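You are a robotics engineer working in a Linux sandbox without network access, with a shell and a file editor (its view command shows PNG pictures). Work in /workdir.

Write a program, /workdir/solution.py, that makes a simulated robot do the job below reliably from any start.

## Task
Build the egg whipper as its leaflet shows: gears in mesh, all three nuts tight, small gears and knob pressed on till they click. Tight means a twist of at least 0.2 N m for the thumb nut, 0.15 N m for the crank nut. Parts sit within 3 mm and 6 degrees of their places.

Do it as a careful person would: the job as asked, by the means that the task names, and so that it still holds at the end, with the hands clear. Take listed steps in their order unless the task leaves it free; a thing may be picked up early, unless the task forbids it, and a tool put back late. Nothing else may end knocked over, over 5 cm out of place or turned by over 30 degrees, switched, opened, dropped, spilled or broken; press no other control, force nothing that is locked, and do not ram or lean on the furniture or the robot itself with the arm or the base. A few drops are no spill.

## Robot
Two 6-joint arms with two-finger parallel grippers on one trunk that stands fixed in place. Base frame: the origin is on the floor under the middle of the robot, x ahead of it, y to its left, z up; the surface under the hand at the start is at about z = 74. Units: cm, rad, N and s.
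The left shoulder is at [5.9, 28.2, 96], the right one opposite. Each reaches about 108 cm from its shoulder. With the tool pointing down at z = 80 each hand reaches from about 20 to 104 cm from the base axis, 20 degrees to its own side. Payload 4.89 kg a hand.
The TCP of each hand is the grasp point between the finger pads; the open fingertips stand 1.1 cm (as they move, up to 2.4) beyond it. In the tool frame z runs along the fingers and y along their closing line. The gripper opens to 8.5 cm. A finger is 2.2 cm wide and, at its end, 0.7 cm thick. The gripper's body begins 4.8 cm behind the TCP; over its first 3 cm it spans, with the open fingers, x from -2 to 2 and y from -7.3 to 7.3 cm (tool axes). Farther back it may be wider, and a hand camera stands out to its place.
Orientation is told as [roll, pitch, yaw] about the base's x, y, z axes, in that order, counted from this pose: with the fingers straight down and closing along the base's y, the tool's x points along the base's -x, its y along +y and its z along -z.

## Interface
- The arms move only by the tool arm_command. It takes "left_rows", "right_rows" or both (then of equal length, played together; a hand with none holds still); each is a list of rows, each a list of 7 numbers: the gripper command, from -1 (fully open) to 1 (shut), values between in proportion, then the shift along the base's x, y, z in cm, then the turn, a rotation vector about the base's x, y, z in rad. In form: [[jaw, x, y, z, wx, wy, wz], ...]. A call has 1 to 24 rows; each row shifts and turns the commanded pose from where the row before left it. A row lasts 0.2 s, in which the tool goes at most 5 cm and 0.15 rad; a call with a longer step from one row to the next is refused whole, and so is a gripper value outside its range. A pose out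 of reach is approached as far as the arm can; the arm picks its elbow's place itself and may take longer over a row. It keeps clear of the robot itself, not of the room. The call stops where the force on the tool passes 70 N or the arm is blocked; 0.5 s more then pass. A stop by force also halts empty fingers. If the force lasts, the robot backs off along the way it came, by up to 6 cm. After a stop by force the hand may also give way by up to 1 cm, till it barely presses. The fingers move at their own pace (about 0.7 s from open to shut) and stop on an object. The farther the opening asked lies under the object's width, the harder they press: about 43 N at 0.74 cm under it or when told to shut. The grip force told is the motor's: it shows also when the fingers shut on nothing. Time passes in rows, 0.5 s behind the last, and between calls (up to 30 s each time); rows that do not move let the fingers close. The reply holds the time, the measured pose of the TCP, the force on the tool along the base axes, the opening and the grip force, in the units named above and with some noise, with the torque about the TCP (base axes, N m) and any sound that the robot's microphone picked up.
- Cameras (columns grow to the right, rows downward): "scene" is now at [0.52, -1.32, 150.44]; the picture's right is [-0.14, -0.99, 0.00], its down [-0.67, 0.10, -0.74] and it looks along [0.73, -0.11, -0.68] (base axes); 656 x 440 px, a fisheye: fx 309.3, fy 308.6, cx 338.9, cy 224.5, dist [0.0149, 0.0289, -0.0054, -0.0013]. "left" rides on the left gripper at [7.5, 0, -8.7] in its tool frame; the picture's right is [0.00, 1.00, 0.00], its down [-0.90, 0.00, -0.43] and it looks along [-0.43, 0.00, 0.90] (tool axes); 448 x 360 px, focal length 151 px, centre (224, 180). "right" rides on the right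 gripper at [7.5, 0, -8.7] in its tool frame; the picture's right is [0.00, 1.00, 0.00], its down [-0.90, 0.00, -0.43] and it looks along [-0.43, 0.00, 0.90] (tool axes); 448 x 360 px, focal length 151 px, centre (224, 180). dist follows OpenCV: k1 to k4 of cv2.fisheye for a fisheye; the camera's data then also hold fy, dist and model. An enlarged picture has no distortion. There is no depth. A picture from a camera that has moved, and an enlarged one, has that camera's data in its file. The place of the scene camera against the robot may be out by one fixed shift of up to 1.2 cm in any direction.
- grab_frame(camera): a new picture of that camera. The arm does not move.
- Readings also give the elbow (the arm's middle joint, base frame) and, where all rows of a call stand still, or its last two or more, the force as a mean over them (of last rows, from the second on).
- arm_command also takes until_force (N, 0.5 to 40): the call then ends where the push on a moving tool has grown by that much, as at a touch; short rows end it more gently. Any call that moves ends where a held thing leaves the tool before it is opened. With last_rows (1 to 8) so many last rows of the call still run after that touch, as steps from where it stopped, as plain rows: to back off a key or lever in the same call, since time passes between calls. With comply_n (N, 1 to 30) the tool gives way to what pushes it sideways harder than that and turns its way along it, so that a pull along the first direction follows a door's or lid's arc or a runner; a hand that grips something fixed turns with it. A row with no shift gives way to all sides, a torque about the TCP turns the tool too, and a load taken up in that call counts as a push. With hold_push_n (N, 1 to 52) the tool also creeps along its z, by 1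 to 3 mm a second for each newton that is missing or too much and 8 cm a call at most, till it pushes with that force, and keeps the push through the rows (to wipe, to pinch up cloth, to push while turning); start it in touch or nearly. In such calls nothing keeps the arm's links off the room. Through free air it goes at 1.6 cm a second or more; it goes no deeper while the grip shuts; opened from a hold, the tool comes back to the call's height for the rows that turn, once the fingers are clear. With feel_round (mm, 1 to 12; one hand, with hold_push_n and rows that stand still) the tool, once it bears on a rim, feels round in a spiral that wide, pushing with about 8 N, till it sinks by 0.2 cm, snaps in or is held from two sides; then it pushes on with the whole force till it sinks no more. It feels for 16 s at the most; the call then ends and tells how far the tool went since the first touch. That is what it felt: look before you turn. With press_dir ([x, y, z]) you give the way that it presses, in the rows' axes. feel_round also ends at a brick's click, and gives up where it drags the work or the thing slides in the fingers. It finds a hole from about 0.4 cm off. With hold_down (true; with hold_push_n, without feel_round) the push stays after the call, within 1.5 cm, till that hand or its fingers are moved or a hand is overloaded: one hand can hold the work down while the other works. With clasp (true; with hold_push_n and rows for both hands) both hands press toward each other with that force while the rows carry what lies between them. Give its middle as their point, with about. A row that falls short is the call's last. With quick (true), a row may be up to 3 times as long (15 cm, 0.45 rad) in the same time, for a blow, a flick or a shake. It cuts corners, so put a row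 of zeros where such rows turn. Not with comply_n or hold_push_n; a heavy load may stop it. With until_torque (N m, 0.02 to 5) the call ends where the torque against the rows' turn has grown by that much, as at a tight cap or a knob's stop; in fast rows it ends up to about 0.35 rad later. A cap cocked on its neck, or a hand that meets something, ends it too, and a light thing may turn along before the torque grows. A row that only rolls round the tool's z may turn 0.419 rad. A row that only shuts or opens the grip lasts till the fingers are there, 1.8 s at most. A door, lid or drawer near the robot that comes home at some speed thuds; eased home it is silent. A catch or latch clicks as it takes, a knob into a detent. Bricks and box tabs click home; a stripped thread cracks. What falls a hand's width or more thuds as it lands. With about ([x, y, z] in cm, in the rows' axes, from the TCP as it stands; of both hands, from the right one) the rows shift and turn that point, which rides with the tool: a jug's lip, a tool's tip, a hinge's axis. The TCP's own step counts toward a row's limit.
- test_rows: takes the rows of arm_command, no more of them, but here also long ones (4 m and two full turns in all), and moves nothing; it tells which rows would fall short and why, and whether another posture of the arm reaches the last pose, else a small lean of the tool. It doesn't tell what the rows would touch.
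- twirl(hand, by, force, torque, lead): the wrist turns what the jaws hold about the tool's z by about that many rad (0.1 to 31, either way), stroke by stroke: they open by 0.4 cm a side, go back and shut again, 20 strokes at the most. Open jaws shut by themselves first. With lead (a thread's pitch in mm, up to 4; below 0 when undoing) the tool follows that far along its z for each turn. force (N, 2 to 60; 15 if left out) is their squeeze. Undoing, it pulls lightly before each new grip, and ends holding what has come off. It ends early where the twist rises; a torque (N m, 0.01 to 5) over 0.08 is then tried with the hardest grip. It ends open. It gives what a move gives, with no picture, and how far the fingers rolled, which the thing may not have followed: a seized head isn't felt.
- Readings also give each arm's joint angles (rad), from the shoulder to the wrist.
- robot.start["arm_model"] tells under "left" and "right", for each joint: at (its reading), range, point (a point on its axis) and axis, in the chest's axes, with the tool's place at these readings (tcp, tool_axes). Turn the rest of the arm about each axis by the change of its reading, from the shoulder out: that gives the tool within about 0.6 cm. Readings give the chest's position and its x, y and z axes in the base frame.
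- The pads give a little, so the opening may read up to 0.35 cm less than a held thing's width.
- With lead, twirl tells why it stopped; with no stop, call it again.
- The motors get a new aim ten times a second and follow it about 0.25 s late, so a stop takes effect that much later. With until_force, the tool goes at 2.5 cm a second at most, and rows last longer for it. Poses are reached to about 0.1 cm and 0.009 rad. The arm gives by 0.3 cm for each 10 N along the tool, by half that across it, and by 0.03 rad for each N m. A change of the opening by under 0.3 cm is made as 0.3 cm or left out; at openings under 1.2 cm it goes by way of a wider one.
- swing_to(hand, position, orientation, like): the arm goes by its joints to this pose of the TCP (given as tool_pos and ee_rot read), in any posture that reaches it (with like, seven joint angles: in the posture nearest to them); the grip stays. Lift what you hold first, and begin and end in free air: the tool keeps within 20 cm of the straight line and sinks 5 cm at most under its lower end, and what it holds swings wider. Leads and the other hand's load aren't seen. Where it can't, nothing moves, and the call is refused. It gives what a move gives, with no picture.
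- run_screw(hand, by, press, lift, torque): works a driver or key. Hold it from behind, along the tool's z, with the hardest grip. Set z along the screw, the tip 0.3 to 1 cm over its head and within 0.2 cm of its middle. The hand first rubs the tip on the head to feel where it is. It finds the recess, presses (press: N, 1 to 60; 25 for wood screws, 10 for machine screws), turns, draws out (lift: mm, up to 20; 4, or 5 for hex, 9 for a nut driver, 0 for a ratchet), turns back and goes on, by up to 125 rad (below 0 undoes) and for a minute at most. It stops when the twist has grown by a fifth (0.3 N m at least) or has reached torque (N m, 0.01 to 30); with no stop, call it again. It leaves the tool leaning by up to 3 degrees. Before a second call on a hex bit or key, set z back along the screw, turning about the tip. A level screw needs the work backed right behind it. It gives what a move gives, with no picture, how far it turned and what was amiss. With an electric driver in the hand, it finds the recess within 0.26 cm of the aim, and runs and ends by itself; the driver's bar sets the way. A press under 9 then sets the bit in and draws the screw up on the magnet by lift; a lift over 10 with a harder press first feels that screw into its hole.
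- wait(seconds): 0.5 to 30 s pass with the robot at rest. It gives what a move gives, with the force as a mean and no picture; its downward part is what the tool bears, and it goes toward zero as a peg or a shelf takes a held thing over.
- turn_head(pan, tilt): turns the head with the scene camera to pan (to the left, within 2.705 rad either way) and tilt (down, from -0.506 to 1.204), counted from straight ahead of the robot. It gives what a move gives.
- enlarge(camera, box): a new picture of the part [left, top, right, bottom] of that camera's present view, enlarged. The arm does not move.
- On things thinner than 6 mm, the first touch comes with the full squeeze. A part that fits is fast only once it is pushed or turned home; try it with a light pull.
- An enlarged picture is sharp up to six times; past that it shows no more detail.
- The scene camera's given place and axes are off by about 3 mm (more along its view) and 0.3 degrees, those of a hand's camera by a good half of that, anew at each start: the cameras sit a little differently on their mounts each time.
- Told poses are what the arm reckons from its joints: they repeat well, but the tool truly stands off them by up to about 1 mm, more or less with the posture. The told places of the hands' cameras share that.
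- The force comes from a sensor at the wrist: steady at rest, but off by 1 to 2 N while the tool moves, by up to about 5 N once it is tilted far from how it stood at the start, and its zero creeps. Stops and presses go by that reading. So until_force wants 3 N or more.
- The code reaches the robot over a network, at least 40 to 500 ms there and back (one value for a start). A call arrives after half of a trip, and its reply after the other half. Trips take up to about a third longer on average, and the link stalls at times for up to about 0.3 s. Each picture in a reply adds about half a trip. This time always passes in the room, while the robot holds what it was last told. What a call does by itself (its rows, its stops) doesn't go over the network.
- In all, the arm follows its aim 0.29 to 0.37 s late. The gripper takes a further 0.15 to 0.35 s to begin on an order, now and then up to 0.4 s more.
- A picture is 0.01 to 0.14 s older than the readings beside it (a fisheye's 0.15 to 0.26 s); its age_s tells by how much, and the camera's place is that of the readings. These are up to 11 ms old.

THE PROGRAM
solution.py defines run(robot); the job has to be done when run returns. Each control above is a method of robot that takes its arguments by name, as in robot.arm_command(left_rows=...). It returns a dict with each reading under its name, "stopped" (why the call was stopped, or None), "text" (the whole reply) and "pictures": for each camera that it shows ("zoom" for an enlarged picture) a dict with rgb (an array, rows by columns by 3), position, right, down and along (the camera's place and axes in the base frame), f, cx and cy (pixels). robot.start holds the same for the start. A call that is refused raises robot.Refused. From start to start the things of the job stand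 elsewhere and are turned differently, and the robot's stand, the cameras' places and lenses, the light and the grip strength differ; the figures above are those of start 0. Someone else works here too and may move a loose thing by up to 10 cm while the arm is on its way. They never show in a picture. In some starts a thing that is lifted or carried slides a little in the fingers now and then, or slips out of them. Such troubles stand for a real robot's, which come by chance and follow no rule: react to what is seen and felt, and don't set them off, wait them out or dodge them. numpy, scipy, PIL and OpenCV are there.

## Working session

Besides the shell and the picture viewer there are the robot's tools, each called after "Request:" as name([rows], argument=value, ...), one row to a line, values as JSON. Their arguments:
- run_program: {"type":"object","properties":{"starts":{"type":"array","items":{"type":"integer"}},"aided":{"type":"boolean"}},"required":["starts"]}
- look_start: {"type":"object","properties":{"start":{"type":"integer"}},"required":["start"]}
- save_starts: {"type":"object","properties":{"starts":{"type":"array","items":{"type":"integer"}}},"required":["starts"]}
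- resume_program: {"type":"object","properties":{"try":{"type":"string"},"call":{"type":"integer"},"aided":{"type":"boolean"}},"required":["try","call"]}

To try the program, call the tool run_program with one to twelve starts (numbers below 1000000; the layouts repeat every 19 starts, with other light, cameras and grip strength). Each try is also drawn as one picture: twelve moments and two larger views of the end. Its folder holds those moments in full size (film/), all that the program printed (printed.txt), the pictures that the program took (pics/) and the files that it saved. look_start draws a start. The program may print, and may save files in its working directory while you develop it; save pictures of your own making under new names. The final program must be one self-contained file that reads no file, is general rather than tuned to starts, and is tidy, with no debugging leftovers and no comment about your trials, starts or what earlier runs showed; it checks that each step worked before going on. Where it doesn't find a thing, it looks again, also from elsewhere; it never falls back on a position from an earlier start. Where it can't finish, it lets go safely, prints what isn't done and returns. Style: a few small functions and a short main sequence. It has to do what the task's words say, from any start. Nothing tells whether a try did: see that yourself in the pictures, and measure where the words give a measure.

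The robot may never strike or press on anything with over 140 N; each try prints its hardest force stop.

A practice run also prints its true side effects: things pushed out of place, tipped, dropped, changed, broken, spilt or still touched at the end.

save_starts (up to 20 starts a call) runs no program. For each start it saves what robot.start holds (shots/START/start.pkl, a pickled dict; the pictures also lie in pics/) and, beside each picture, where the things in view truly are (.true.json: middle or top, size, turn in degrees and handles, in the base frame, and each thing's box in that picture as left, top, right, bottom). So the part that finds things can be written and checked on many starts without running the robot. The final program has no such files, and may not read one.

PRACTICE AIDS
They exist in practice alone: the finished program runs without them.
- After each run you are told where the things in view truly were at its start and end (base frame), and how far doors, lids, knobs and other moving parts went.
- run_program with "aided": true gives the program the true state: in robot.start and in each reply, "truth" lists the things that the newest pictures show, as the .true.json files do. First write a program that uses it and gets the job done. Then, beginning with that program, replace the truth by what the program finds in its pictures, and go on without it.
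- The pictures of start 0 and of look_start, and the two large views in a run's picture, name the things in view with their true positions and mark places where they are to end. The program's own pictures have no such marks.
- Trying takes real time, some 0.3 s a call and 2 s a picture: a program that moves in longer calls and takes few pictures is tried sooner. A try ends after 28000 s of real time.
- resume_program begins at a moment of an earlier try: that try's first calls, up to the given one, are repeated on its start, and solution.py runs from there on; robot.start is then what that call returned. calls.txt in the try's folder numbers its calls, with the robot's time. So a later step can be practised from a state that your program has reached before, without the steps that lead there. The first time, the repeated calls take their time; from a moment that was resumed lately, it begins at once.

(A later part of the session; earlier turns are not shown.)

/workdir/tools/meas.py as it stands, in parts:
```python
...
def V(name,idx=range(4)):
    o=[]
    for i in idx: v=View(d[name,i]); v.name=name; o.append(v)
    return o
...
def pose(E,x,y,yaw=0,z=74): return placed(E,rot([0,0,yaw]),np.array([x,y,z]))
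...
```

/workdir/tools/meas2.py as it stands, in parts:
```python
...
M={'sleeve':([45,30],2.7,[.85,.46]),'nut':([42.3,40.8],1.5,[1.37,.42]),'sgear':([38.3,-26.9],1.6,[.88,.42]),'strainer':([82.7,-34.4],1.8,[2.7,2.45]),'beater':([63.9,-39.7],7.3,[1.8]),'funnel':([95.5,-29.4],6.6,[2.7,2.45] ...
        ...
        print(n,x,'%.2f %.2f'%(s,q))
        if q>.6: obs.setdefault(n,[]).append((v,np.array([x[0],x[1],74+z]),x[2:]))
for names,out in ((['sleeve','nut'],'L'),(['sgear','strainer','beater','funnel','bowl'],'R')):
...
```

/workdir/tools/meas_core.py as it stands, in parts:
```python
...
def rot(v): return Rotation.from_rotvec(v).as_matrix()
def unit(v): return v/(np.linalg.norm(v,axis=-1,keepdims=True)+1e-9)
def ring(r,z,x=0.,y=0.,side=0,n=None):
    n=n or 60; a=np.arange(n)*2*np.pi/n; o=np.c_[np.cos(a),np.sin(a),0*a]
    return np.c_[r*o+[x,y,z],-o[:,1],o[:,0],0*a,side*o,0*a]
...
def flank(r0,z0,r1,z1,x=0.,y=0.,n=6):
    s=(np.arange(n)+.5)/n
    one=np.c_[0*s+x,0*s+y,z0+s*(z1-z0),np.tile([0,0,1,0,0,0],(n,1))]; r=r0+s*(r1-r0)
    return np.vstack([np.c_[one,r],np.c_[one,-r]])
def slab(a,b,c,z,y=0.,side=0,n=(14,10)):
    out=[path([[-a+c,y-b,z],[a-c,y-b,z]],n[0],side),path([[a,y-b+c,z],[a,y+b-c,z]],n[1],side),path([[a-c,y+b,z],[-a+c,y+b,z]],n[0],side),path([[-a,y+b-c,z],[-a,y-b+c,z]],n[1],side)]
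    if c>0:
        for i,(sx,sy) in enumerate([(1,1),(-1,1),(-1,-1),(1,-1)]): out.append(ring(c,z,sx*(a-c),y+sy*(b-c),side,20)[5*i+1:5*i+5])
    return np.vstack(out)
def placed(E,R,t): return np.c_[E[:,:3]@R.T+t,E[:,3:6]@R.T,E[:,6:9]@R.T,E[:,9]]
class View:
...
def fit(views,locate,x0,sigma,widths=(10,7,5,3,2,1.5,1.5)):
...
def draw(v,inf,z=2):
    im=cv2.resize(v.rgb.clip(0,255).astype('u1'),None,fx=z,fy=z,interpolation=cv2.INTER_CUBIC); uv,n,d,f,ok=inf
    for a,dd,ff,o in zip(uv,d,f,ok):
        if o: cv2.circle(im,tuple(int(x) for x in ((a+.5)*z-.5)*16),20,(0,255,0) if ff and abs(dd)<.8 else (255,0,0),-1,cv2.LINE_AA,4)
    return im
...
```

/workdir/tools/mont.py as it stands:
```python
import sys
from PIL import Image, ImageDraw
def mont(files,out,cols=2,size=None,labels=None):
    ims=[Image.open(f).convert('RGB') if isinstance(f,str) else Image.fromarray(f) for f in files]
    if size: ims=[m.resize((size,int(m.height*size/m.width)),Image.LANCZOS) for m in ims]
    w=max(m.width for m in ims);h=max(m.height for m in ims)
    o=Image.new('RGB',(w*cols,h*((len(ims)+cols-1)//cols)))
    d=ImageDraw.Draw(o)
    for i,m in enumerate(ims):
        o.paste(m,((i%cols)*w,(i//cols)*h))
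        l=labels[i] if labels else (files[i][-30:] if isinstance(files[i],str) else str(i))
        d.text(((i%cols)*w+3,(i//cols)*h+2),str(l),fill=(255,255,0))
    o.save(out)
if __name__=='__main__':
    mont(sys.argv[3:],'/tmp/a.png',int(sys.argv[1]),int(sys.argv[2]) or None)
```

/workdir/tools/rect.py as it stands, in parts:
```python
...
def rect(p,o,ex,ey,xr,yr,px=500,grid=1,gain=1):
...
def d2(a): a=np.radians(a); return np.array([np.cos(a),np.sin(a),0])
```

```bash
cd /workdir; sed -i "s/if q>.6: obs/if q>.45: obs/" tools/meas2.py; python3 tools/meas2.py | tail -21; cat > tools/meas3.py <<'E'
from meas import *
cL,cR=np.load('tools/calL.npy'),np.load('tools/calR.npy')
def CV(name,c,idx=range(4)):
    vs=V(name,idx)
    for v in vs: v.eye=v.eye+v.R@c[:3]; v.axes=v.axes@rot(v.R@c[3:]).T
    return vs
from rect import back
def tri(vs,uvs):
    A=0;b=0
    for v,uv in zip(vs,uvs):
        dd=unit(np.array([*((np.array(uv)-v.c)/v.f),1])@v.axes); M=np.eye(3)-np.outer(dd,dd); A=A+M; b=b+M@v.eye
    return np.linalg.solve(A,b)
def go(vs,loc,x0,sg,names,widths=(5,4,3,2,2,1.5,1.5,1.5)):
    x,s,inf=fit(vs,loc,x0,sg,widths)
    print(' '.join('%s=%.3f'%(a,b) for a,b in zip(names.split(),x)), ['%.2f'%((i[3]&(abs(i[2])<.8)).sum()/i[4].sum()) for i in inf])
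    return x,[draw(v,i) for v,i in zip(vs,inf)]
if __name__=='__main__':
    ims=[]
    vs=CV('deck',cL)
    h1=tri(vs,[(234,26),(234,56),(111,130),(342,147)]);h2=tri(vs,[(216,296),(215,279),(328,230),(112,216)]);h3=tri(vs,[(260,238),(260,227),(291,166),(190,229)])
    print(h1,h2,h3,np.linalg.norm(h1-h2)); pin=tri(vs,[(287,122),(285,140),(197,117),(287,215)])
    ex=unit(h2-h1); ez=unit(np.cross(ex,h3-h1)); R=np.c_[ex,np.cross(ez,ex),ez]; c=(h1+h2)/2; print(R.T@(pin-c),R.T@(h3-c))
    def loc(x,v):
        E=np.vstack([slab(x[6],x[7],x[8],0,x[9]),ring(x[11],0,x[10]),ring(x[11],0,-x[10]),ring(x[14],0,x[12],x[13]),ring(x[14],0,-x[12],x[13]),ring(x[17],0,x[15],x[16]),ring(x[21],x[20],x[18],x[19]),flank(x[22],.1,x[22],x[20]-.2,x[18],x[19])])
        return placed(E,rot(x[3:6])@R,c+x[:3])
    x,im=go(vs,loc,[0]*6+[9.7,6.6,3,-.1,8.3,.48,2.1,-2.1,1.58,3.4,3,.88,*(R.T@(pin-c)),.33,.5],[.2]*3+[.03]*3+[.1]*17,'x y z a b c A B C Y post rp bx by rb fx fy rf px py pz rtop rpin'); ims+=im[:2]
    vs=CV('bridge',cL)
    h1=tri(vs,[(356,175),(358,177),(274,50),(228,44)]);h2=tri(vs,[(95,124),(99,136),(145,259),(274,278)]); print(h1,h2,np.linalg.norm(h1-h2))
    c=(h1+h2)/2; yaw=np.arctan2(*(h2-h1)[1::-1])
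    def loc(x,v):
        E=np.vstack([slab(x[4],x[5],x[6],0,x[7]),ring(x[9],0,x[8]),ring(x[9],0,-x[8]),ring(x[12],0,x[10],x[11]),ring(x[15],0,x[13],x[14])])
        return pose(E,x[0],x[1],x[3],x[2])
    x,im=go(vs,loc,[*c,yaw,9.7,2.9,1.2,1.7,8.3,.5,-3.7,3.4,.95,3.4,3.05,.88],[.2]*3+[.03]+[.1]*12,'x y z yaw A B C Y post rp sx sy rs fx fy rf'); ims+=im[:2]
    vs=CV('base',cL)
    h1=tri(vs,[(75,212),(103,235),(202,331),(303,322)][2:]+[]) if 0 else None
    h1=tri([vs[0],vs[2],vs[3]],[(75,212),(202,331),(303,322)]);h2=tri(vs,[(393,125),(376,205),(234,81),(134,111)]); print(h1,h2,np.linalg.norm(h1-h2))
    c=(h1+h2)/2; yaw=np.arctan2(*(h2-h1)[1::-1])
    def loc(x,v):
        E=np.vstack([slab(x[3],x[4],x[5],x[6]),ring(x[7],x[9]),ring(x[8],x[9])]+[e for s in(1,-1) for e in (ring(x[12],x[11],s*x[10],n=20),ring(x[14],x[13],s*x[10],n=20),flank(x[15],x[13]+1,x[15],x[11]-.3,s*x[10]),flank(x[14],2,x[14],x[13]-.3,s*x[10]))]+[slab(x[16],x[17],0,x[18],x[19],n=(10,4))[[*range(14),*range(24,28)]]])
        return pose(E,x[0],x[1],x[2])
    x,im=go(vs,loc,[c[0],c[1],yaw,10.5,7.2,3,.9,6.1,5.7,1.8,8.3,14.4,.3,9.4,.8,.4,3,.6,.6,-7.8],[.2]*2+[.03]+[.15]*17,'x y yaw A B C zt ro ri zr post ztop rtop zsh rsh rpost la lb lz ly'); ims+=im[:2]
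    mont(ims,'/tmp/a.png',2,size=800)
E
python3 tools/meas3.py
```

```text
[  0.134   0.015  -0.241   0.002   0.004   0.003  38.408 -26.909  82.821 -34.346  64.058 -39.694  95.688 -29.349  57.422 -26.921]
sgear [-0.001  0.015] [0.888 0.418]
sgear [ 0.006 -0.005] [0.87  0.417]
sgear [-0.012  0.005] [0.87  0.419]
sgear [ 0.007 -0.016] [0.871 0.42 ]
strainer [-0.03   0.009] [2.717 2.45 ]
strainer [ 0.026 -0.009] [2.718 2.443]
strainer [-0.007  0.005] [2.718 2.444]
strainer [ 0.011 -0.005] [2.709 2.437]
beater [-0.013  0.022] [1.776]
beater [-0.023 -0.001] [1.777]
beater [ 0.009 -0.04 ] [1.775]
beater [0.027 0.019] [1.778]
funnel [-0.006  0.003] [2.712 2.449]
funnel [ 0.032 -0.005] [2.717 2.448]
funnel [-0.015  0.047] [2.715 2.447]
funnel [-0.011 -0.045] [2.713 2.447]
bowl [ 0.038 -0.053] [6.34  6.201]
bowl [-0.039  0.021] [6.325 6.172]
bowl [ 0.029 -0.013] [6.325 6.177]
bowl [-0.029  0.045] [6.321 6.191]
[39.758 20.111 74.937] [56.114 18.873 75.877] [51.671 22.191 75.288] 16.429731745332262
[-3.546  3.426  1.2  ] [ 3.508  2.99  -0.   ]
x=0.015 y=-0.004 z=-0.007 a=0.024 b=0.002 c=0.002 A=9.713 B=6.607 C=3.035 Y=-0.008 post=8.223 rp=0.453 bx=2.102 by=-1.998 rb=1.534 fx=3.504 fy=3.003 rf=0.849 px=-3.570 py=3.437 pz=1.613 rtop=0.314 rpin=0.513 ['0.93', '0.89', '0.95', '0.92']
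[67.41  20.071 85.244] [66.566 15.149 85.971] 5.047229222025164
x=66.997 y=17.558 z=85.556 yaw=-1.745 A=9.692 B=2.935 C=1.210 Y=1.676 post=8.198 rp=0.577 sx=-3.725 sy=3.413 rs=0.957 fx=3.437 fy=2.955 rf=0.962 ['0.13', '0.20', '0.17', '0.16']
[49.269 -6.364 95.873] [47.592 -2.615 94.788] 4.247315165294696
x=48.553 y=-4.568 yaw=1.963 A=10.486 B=7.190 C=2.946 zt=0.923 ro=6.120 ri=5.765 zr=1.734 post=8.293 ztop=14.437 rtop=0.275 zsh=9.383 rsh=0.834 rpost=0.244 la=2.996 lb=0.717 lz=0.634 ly=-7.917 ['0.27', '0.23', '0.24', '0.28']
```

View /tmp/a.png

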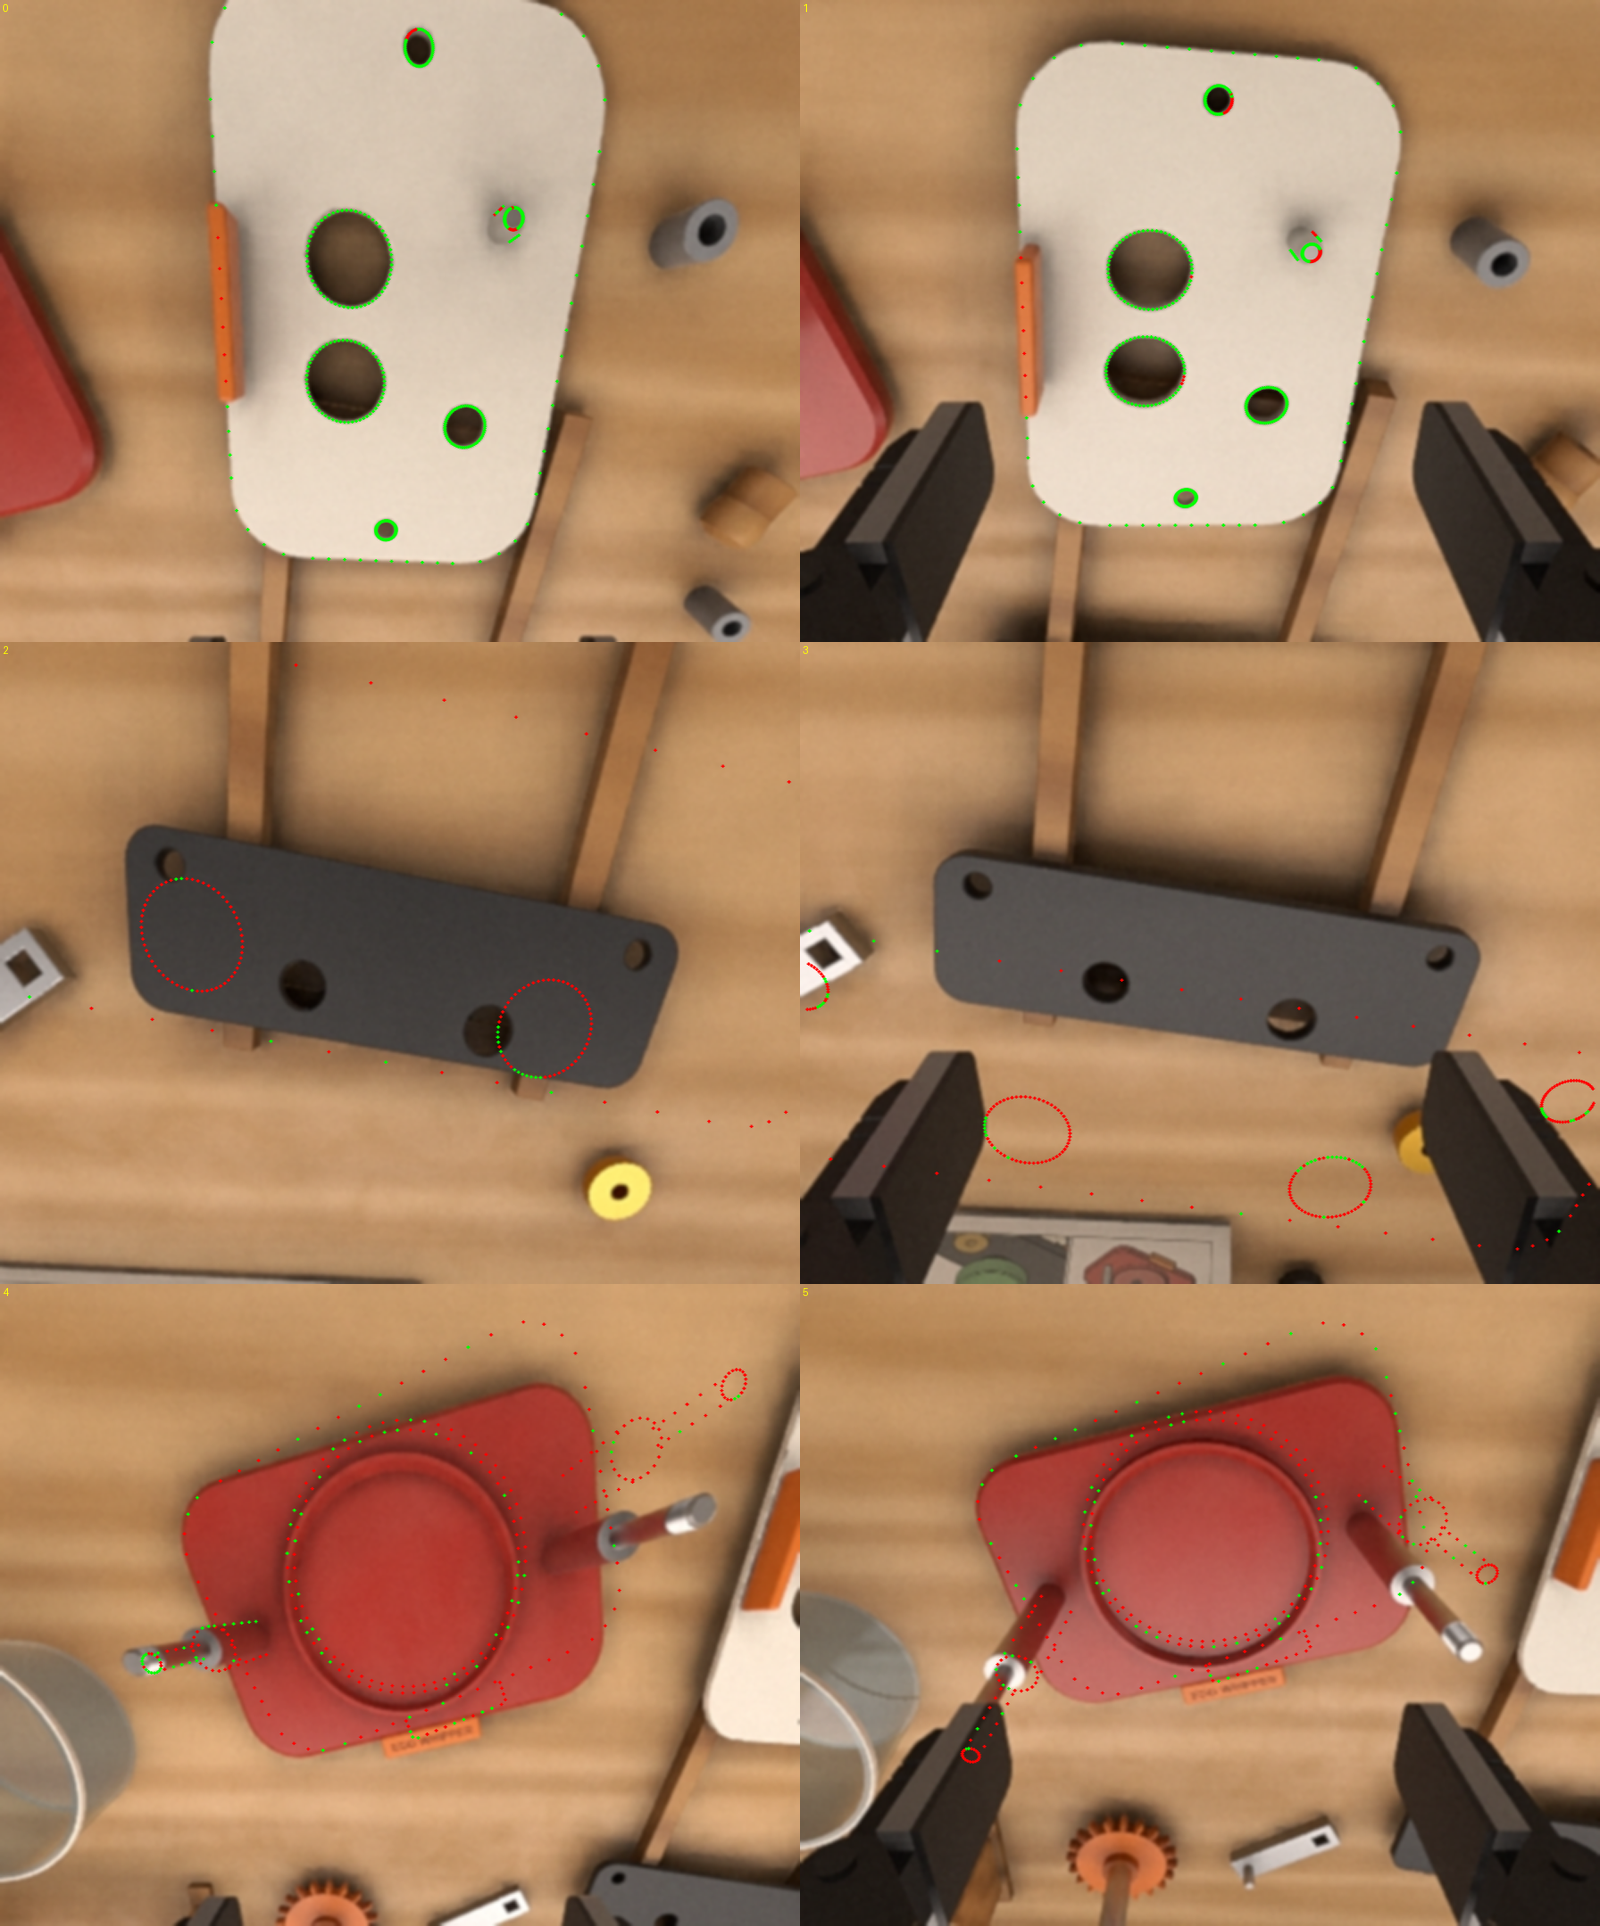

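```bash
cd /workdir; python3 - <<'E'
import re
s=open('tools/meas3.py').read()
s=s.replace("""    c=(h1+h2)/2; yaw=np.arctan2(*(h2-h1)[1::-1])
    def loc(x,v):
        E=np.vstack([slab(x[4]""","""    yaw=np.radians(-99.6); c=np.array([70,17.75,76.2])-rot([0,0,yaw])@[0,1.7,0]
    def loc(x,v):
        E=np.vstack([slab(x[4]""")
s=s.replace("""    c=(h1+h2)/2; yaw=np.arctan2(*(h2-h1)[1::-1])
    def loc(x,v):
        E=np.vstack([slab(x[3]""","""    yaw=np.radians(103.6); c=np.array([50.4,-4.7,74])+rot([0,0,yaw])@[0,.6,0]
    def loc(x,v):
        E=np.vstack([slab(x[3]""")
s=s.replace("9.7,2.9,1.2,1.7,8.3,.5,-3.7,3.4,.95,3.4,3.05,.88","9.7,2.9,1.2,1.7,8.2,.5,-3.55,3.42,.95,3.5,3.0,.88").replace("6.1,5.7,1.8,8.3,14.4","6.1,5.7,1.8,8.2,14.4")
s=s.replace("mont(ims,'/tmp/a.png',2,size=800)","mont(ims[2:],'/tmp/a.png',2,size=640)")
open('tools/meas3.py','w').write(s)
E
python3 tools/meas3.py | grep =
```

```text
x=0.015 y=-0.004 z=-0.007 a=0.024 b=0.002 c=0.002 A=9.713 B=6.607 C=3.035 Y=-0.008 post=8.223 rp=0.453 bx=2.102 by=-1.998 rb=1.534 fx=3.504 fy=3.003 rf=0.849 px=-3.570 py=3.437 pz=1.613 rtop=0.314 rpin=0.513 ['0.93', '0.89', '0.95', '0.92']
x=68.184 y=18.003 z=76.146 yaw=-1.735 A=9.704 B=2.871 C=1.188 Y=1.865 post=8.198 rp=0.494 sx=-3.549 sy=3.416 rs=0.926 fx=3.505 fy=3.006 rf=0.840 ['0.92', '0.98', '0.94', '0.96']
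x=49.818 y=-4.803 yaw=1.809 A=10.518 B=7.217 C=3.015 zt=1.212 ro=6.025 ri=6.019 zr=1.837 post=8.216 ztop=14.396 rtop=0.301 zsh=9.232 rsh=0.804 rpost=0.392 la=3.046 lb=0.607 lz=0.659 ly=-7.807 ['0.49', '0.72', '0.70', '0.80']
```

View /tmp/a.png

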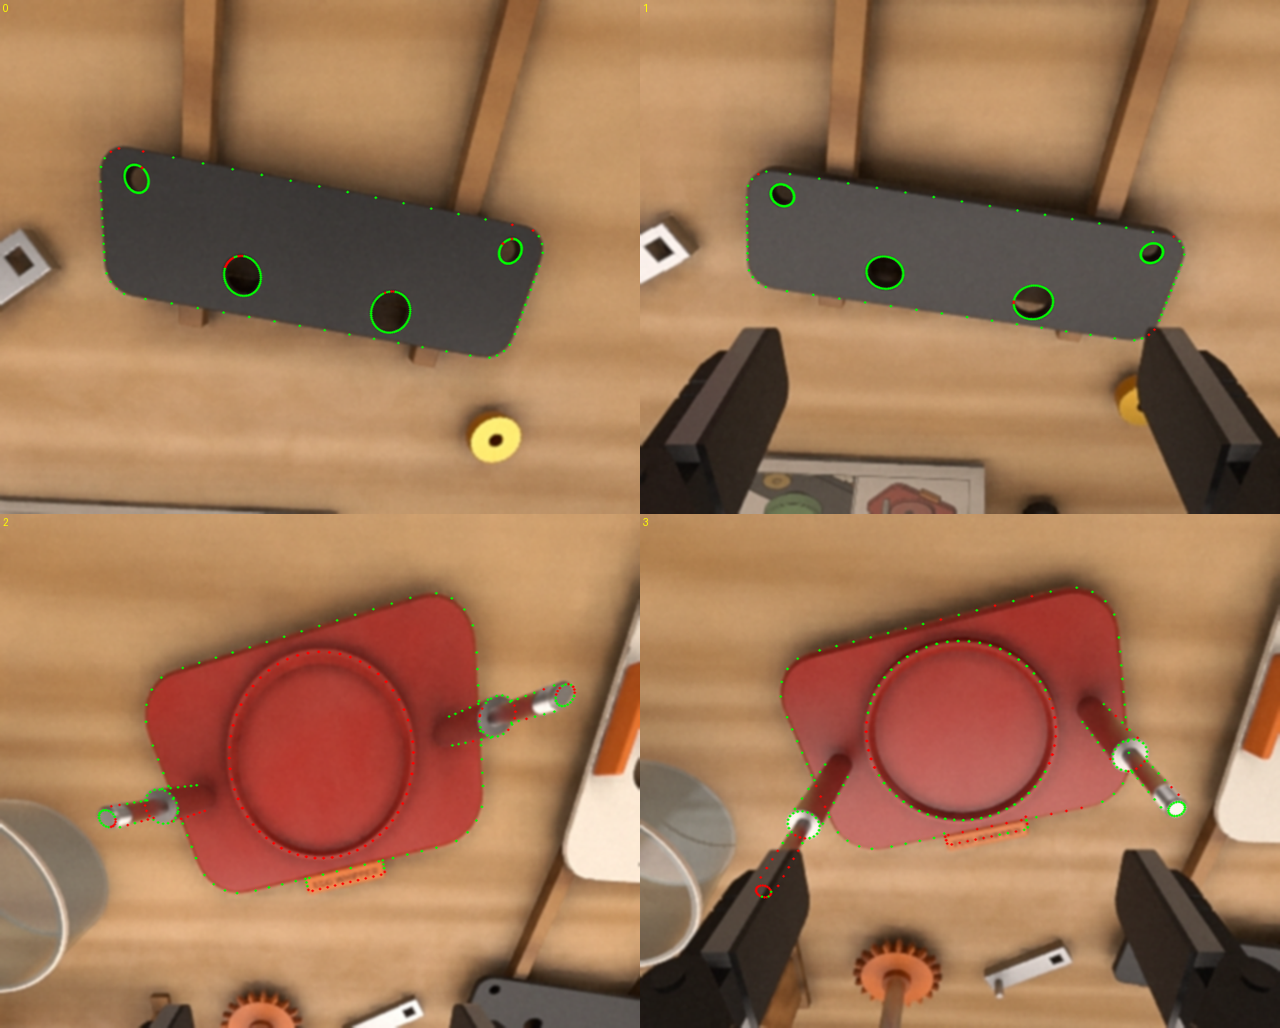

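```bash
cd /workdir; cat > tools/meas4.py <<'E'
from meas3 import *
from rect import rect,d2
def P(v): return dict(rgb=v.rgb.clip(0,255).astype('u1'),position=v.eye,right=v.axes[0],down=v.axes[1],along=v.axes[2],f=v.f,cx=v.c[0],cy=v.c[1])
def side(v,c,xr,yr,px=450,g=.5,gain=1):
    u=np.array(c)-v.eye;u[2]=0;u=unit(u); return rect(P(v),c,[u[1],-u[0],0],[0,0,1],xr,yr,px,g,gain)
ims=[]
vs=CV('sgear',cR); c=[38.408,-26.909,74]
x,_=go(vs,lambda x,v:pose(np.vstack([ring(x[2],x[3]),ring(x[4],x[5]),ring(.415,x[5])]),x[0],x[1]),[*c[:2],1.6,1,.87,1.6],[.05]*2+[.1,.1,.03,.05],'x y rbody zbody rhub zhub')
ims.append(rect(P(vs[0]),[x[0],x[1],74+x[3]],d2(-76),d2(14),(-2.6,2.6),(-2.6,2.6),450,.5))
vs=CV('lgear',cR); c=[71.5,-10.2,74]
x,_=go(vs,lambda x,v:pose(np.vstack([ring(x[2],x[3]),ring(x[4],x[5]),ring(x[6],x[7])]),x[0],x[1]),[*c[:2],3,1,.22,9.05,.7,7.0],[.1]*2+[.1,.1,.03,.1,.05,.1],'x y rbody zbody rtop ztop rsh zsh',(7,5,4,3,2,2,1.5,1.5))
ims.append(rect(P(vs[0]),[x[0],x[1],74+x[3]],d2(31),d2(121),(-4,4),(-4,4),450,1))
ims.append(rect(P(vs[0]),[x[0],x[1],74+8],d2(31),d2(121),(-1,1),(-1,1),450,.25))
v=CV('lgear',cR,[4])[0]; ims.append(side(v,[x[0],x[1],74],(-1.7,1.7),(6,9.4),450,.25))
vs=CV('cnut',cL,[0,1,2]); c=tri(vs,[(271,200),(270,200),(246,161)]);print(c)
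x,_=go(vs,lambda x,v:pose(np.vstack([ring(x[2],x[3])]),x[0],x[1]),[*c[:2],.75,c[2]-74],[.1]*4,'x y r z')
ims.append(rect(P(vs[0]),[x[0],x[1],74+1],d2(0),d2(90),(-1.6,1.6),(-1.6,1.6),450,.25,2.2))
vs=CV('knob',cL); c=tri(vs[1:3],[(264,190),(243,158)]);print(c)
ims.append(rect(P(vs[0]),c,d2(-33),d2(57),(-.7,3.9),(-2.3,2.3),450,.5))
vs=CV('crank',cL)
x,im=go(vs,lambda x,v:pose(np.vstack([placed(slab(x[3],x[3],0,x[4],n=(8,8)),np.eye(3),np.zeros(3)),placed(slab(x[5],x[6],0,x[4]),np.eye(3),np.array([x[7],0,0])),ring(x[8],x[9],x[10]),flank(x[11],1.1,x[11],2.2,x[10])]),x[0],x[1],x[2]),[69.98,3.27,-1.065,.51,1,3.75,1,2.75,.27,2.4,5.6,.4],[.1,.1,.02]+[.05]*9,'x y yaw sq z A B X rtop ztop xp rp',(7,5,4,3,2,2,1.5,1.5))
v=CV('beater',cR,[4])[0]; ims.append(side(v,[64.06,-39.69,74],(-2,2),(4.7,8.7),450,.25))
v=CV('post',cR,[4])[0]; ims.append(side(v,[49.818-8.2*np.cos(1.809),-4.803-8.2*np.sin(1.809),74],(-1.5,1.5),(11.8,14.8),450,.25))
mont(ims,'/tmp/a.png',4)
vs=CV('deck',cL); h1=np.array([39.758,20.111,74.937]);h2=np.array([56.114,18.873,75.877]);h3=np.array([51.671,22.191,75.288])
ex=unit(h2-h1); ez=unit(np.cross(ex,h3-h1)); R=rot([.024,.002,.002])@np.c_[ex,np.cross(ez,ex),ez]; c=(h1+h2)/2+[.015,-.004,-.007]
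x,im=go(vs,lambda x,v:placed(slab(x[0],x[1],0,x[2],x[3],n=(14,4)),R,c),[3.1,.3,1.9,-6.05],[.2]*4,'A B z y')
# leaflet and rack from the head camera (shifted by the known parts)
v=View(d['leaf',0]); k=656/560
def bk(v,uv,z):
    dd=np.array([*((np.array(uv)-v.c)/v.f),1])@v.axes; return v.eye+dd*(z-v.eye[2])/dd[2]
print('gear',bk(v,np.array([381,1052-560])*k,75),'nut',bk(v,np.array([69,938-560])*k,75))
a,b=bk(v,np.array([99,966-560])*k,74.2),bk(v,np.array([496,980-560])*k,74.2); print(a,b,np.linalg.norm(a-b))
for z in range(94,106,2):
    p,q=bk(v,np.array([93,668-560])*k,z),bk(v,np.array([521,679-560])*k,z); print(z,p,q,np.linalg.norm(p-q),np.linalg.norm(p-a))
v=View(d['rack',0])
for z in (81.3,):
  for uv in [(586,798),(878,799),(895,850),(581,847),(642,820),(730,821),(826,823),(617,820),(668,820),(705,821),(756,821),(811,823),(842,823),(944,920)]: print(uv,bk(v,(np.array(uv)-560)*k,z))
for uv in [(579,938),(603,940),(573,853),(850,937),(875,938),(988,873),(1080,1090)]: print(uv,bk(v,(np.array(uv)-560)*k,74.5))
for uv in [(1050,890),(1082,957)]: print('egg',bk(v,(np.array(uv)-560)*k,78))
print('wall',bk(v,(np.array([900,627])-560)*k,74))
E
python3 tools/meas4.py
```

```text
x=38.401 y=-26.913 rbody=1.619 zbody=1.010 rhub=0.867 zhub=1.617 ['0.41', '0.87', '0.90', '0.72']
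x=71.545 y=-10.145 rbody=3.045 zbody=1.606 rtop=0.222 ztop=9.071 rsh=0.678 zsh=7.004 ['0.54', '0.71', '0.65', '0.66']
[89.082 22.632 75.516]
x=89.071 y=22.626 r=0.801 z=1.570 ['1.00', '0.83', '1.00']
[54.05  35.925 75.141]
x=69.960 y=3.279 yaw=-1.066 sq=0.490 z=0.985 A=3.707 B=0.975 X=2.695 rtop=0.262 ztop=2.456 xp=5.544 rp=0.400 ['0.82', '0.76', '0.83', '0.86']
A=2.959 B=0.255 z=1.999 y=-6.130 ['0.58', '0.64', '0.92', '1.00']
gear [73.115 -9.857 75.   ] nut [90.413 23.073 75.   ]
[86.709 19.453 74.2  ] [ 84.536 -22.822  74.2  ] 42.33093680131398
94 [114.684  21.058  94.   ] [112.156 -26.561  94.   ] 47.68613292004222 34.31023939494685
96 [110.593  20.305  96.   ] [108.155 -25.611  96.   ] 45.98062029772311 32.347993061624706
98 [106.502  19.552  98.   ] [104.155 -24.661  98.   ] 44.275107675404 30.954780356369724
100 [102.411  18.799 100.   ] [100.154 -23.71  100.   ] 42.569595053084896 30.209433009030203
102 [ 98.32   18.047 102.   ] [ 96.153 -22.76  102.   ] 40.864082430765784 30.160021594204636
104 [ 94.229  17.294 104.   ] [ 92.153 -21.81  104.   ] 39.15856980844668 30.80989461875052
(586, 798) [ 76.129 -18.334  81.3  ]
(878, 799) [ 76.06 -37.87  81.3 ]
(895, 850) [ 71.157 -37.706  81.3  ]
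(581, 847) [ 71.403 -17.422  81.3  ]
(642, 820) [ 73.975 -21.762  81.3  ]
(730, 821) [ 73.888 -27.552  81.3  ]
(826, 823) [ 73.705 -33.839  81.3  ]
(617, 820) [ 73.972 -20.112  81.3  ]
(668, 820) [ 73.978 -23.478  81.3  ]
(705, 821) [ 73.885 -25.903  81.3  ]
(756, 821) [ 73.89  -29.267  81.3  ]
(811, 823) [ 73.703 -32.851  81.3  ]
(842, 823) [ 73.706 -34.893  81.3  ]
(944, 920) [ 64.94  -39.085  81.3  ]
(579, 938) [ 69.644 -17.94   74.5  ]
(603, 940) [ 69.464 -19.529  74.5  ]
(573, 853) [ 77.836 -18.507  74.5  ]
(850, 937) [ 69.764 -36.182  74.5  ]
(875, 938) [ 69.676 -37.841  74.5  ]
(988, 873) [ 75.874 -47.344  74.5  ]
(1080, 1090) [ 57.012 -47.182  74.5  ]
egg [ 70.783 -48.754  78.   ]
egg [ 64.842 -48.782  78.   ]
wall [105.566 -49.274  74.   ]
```

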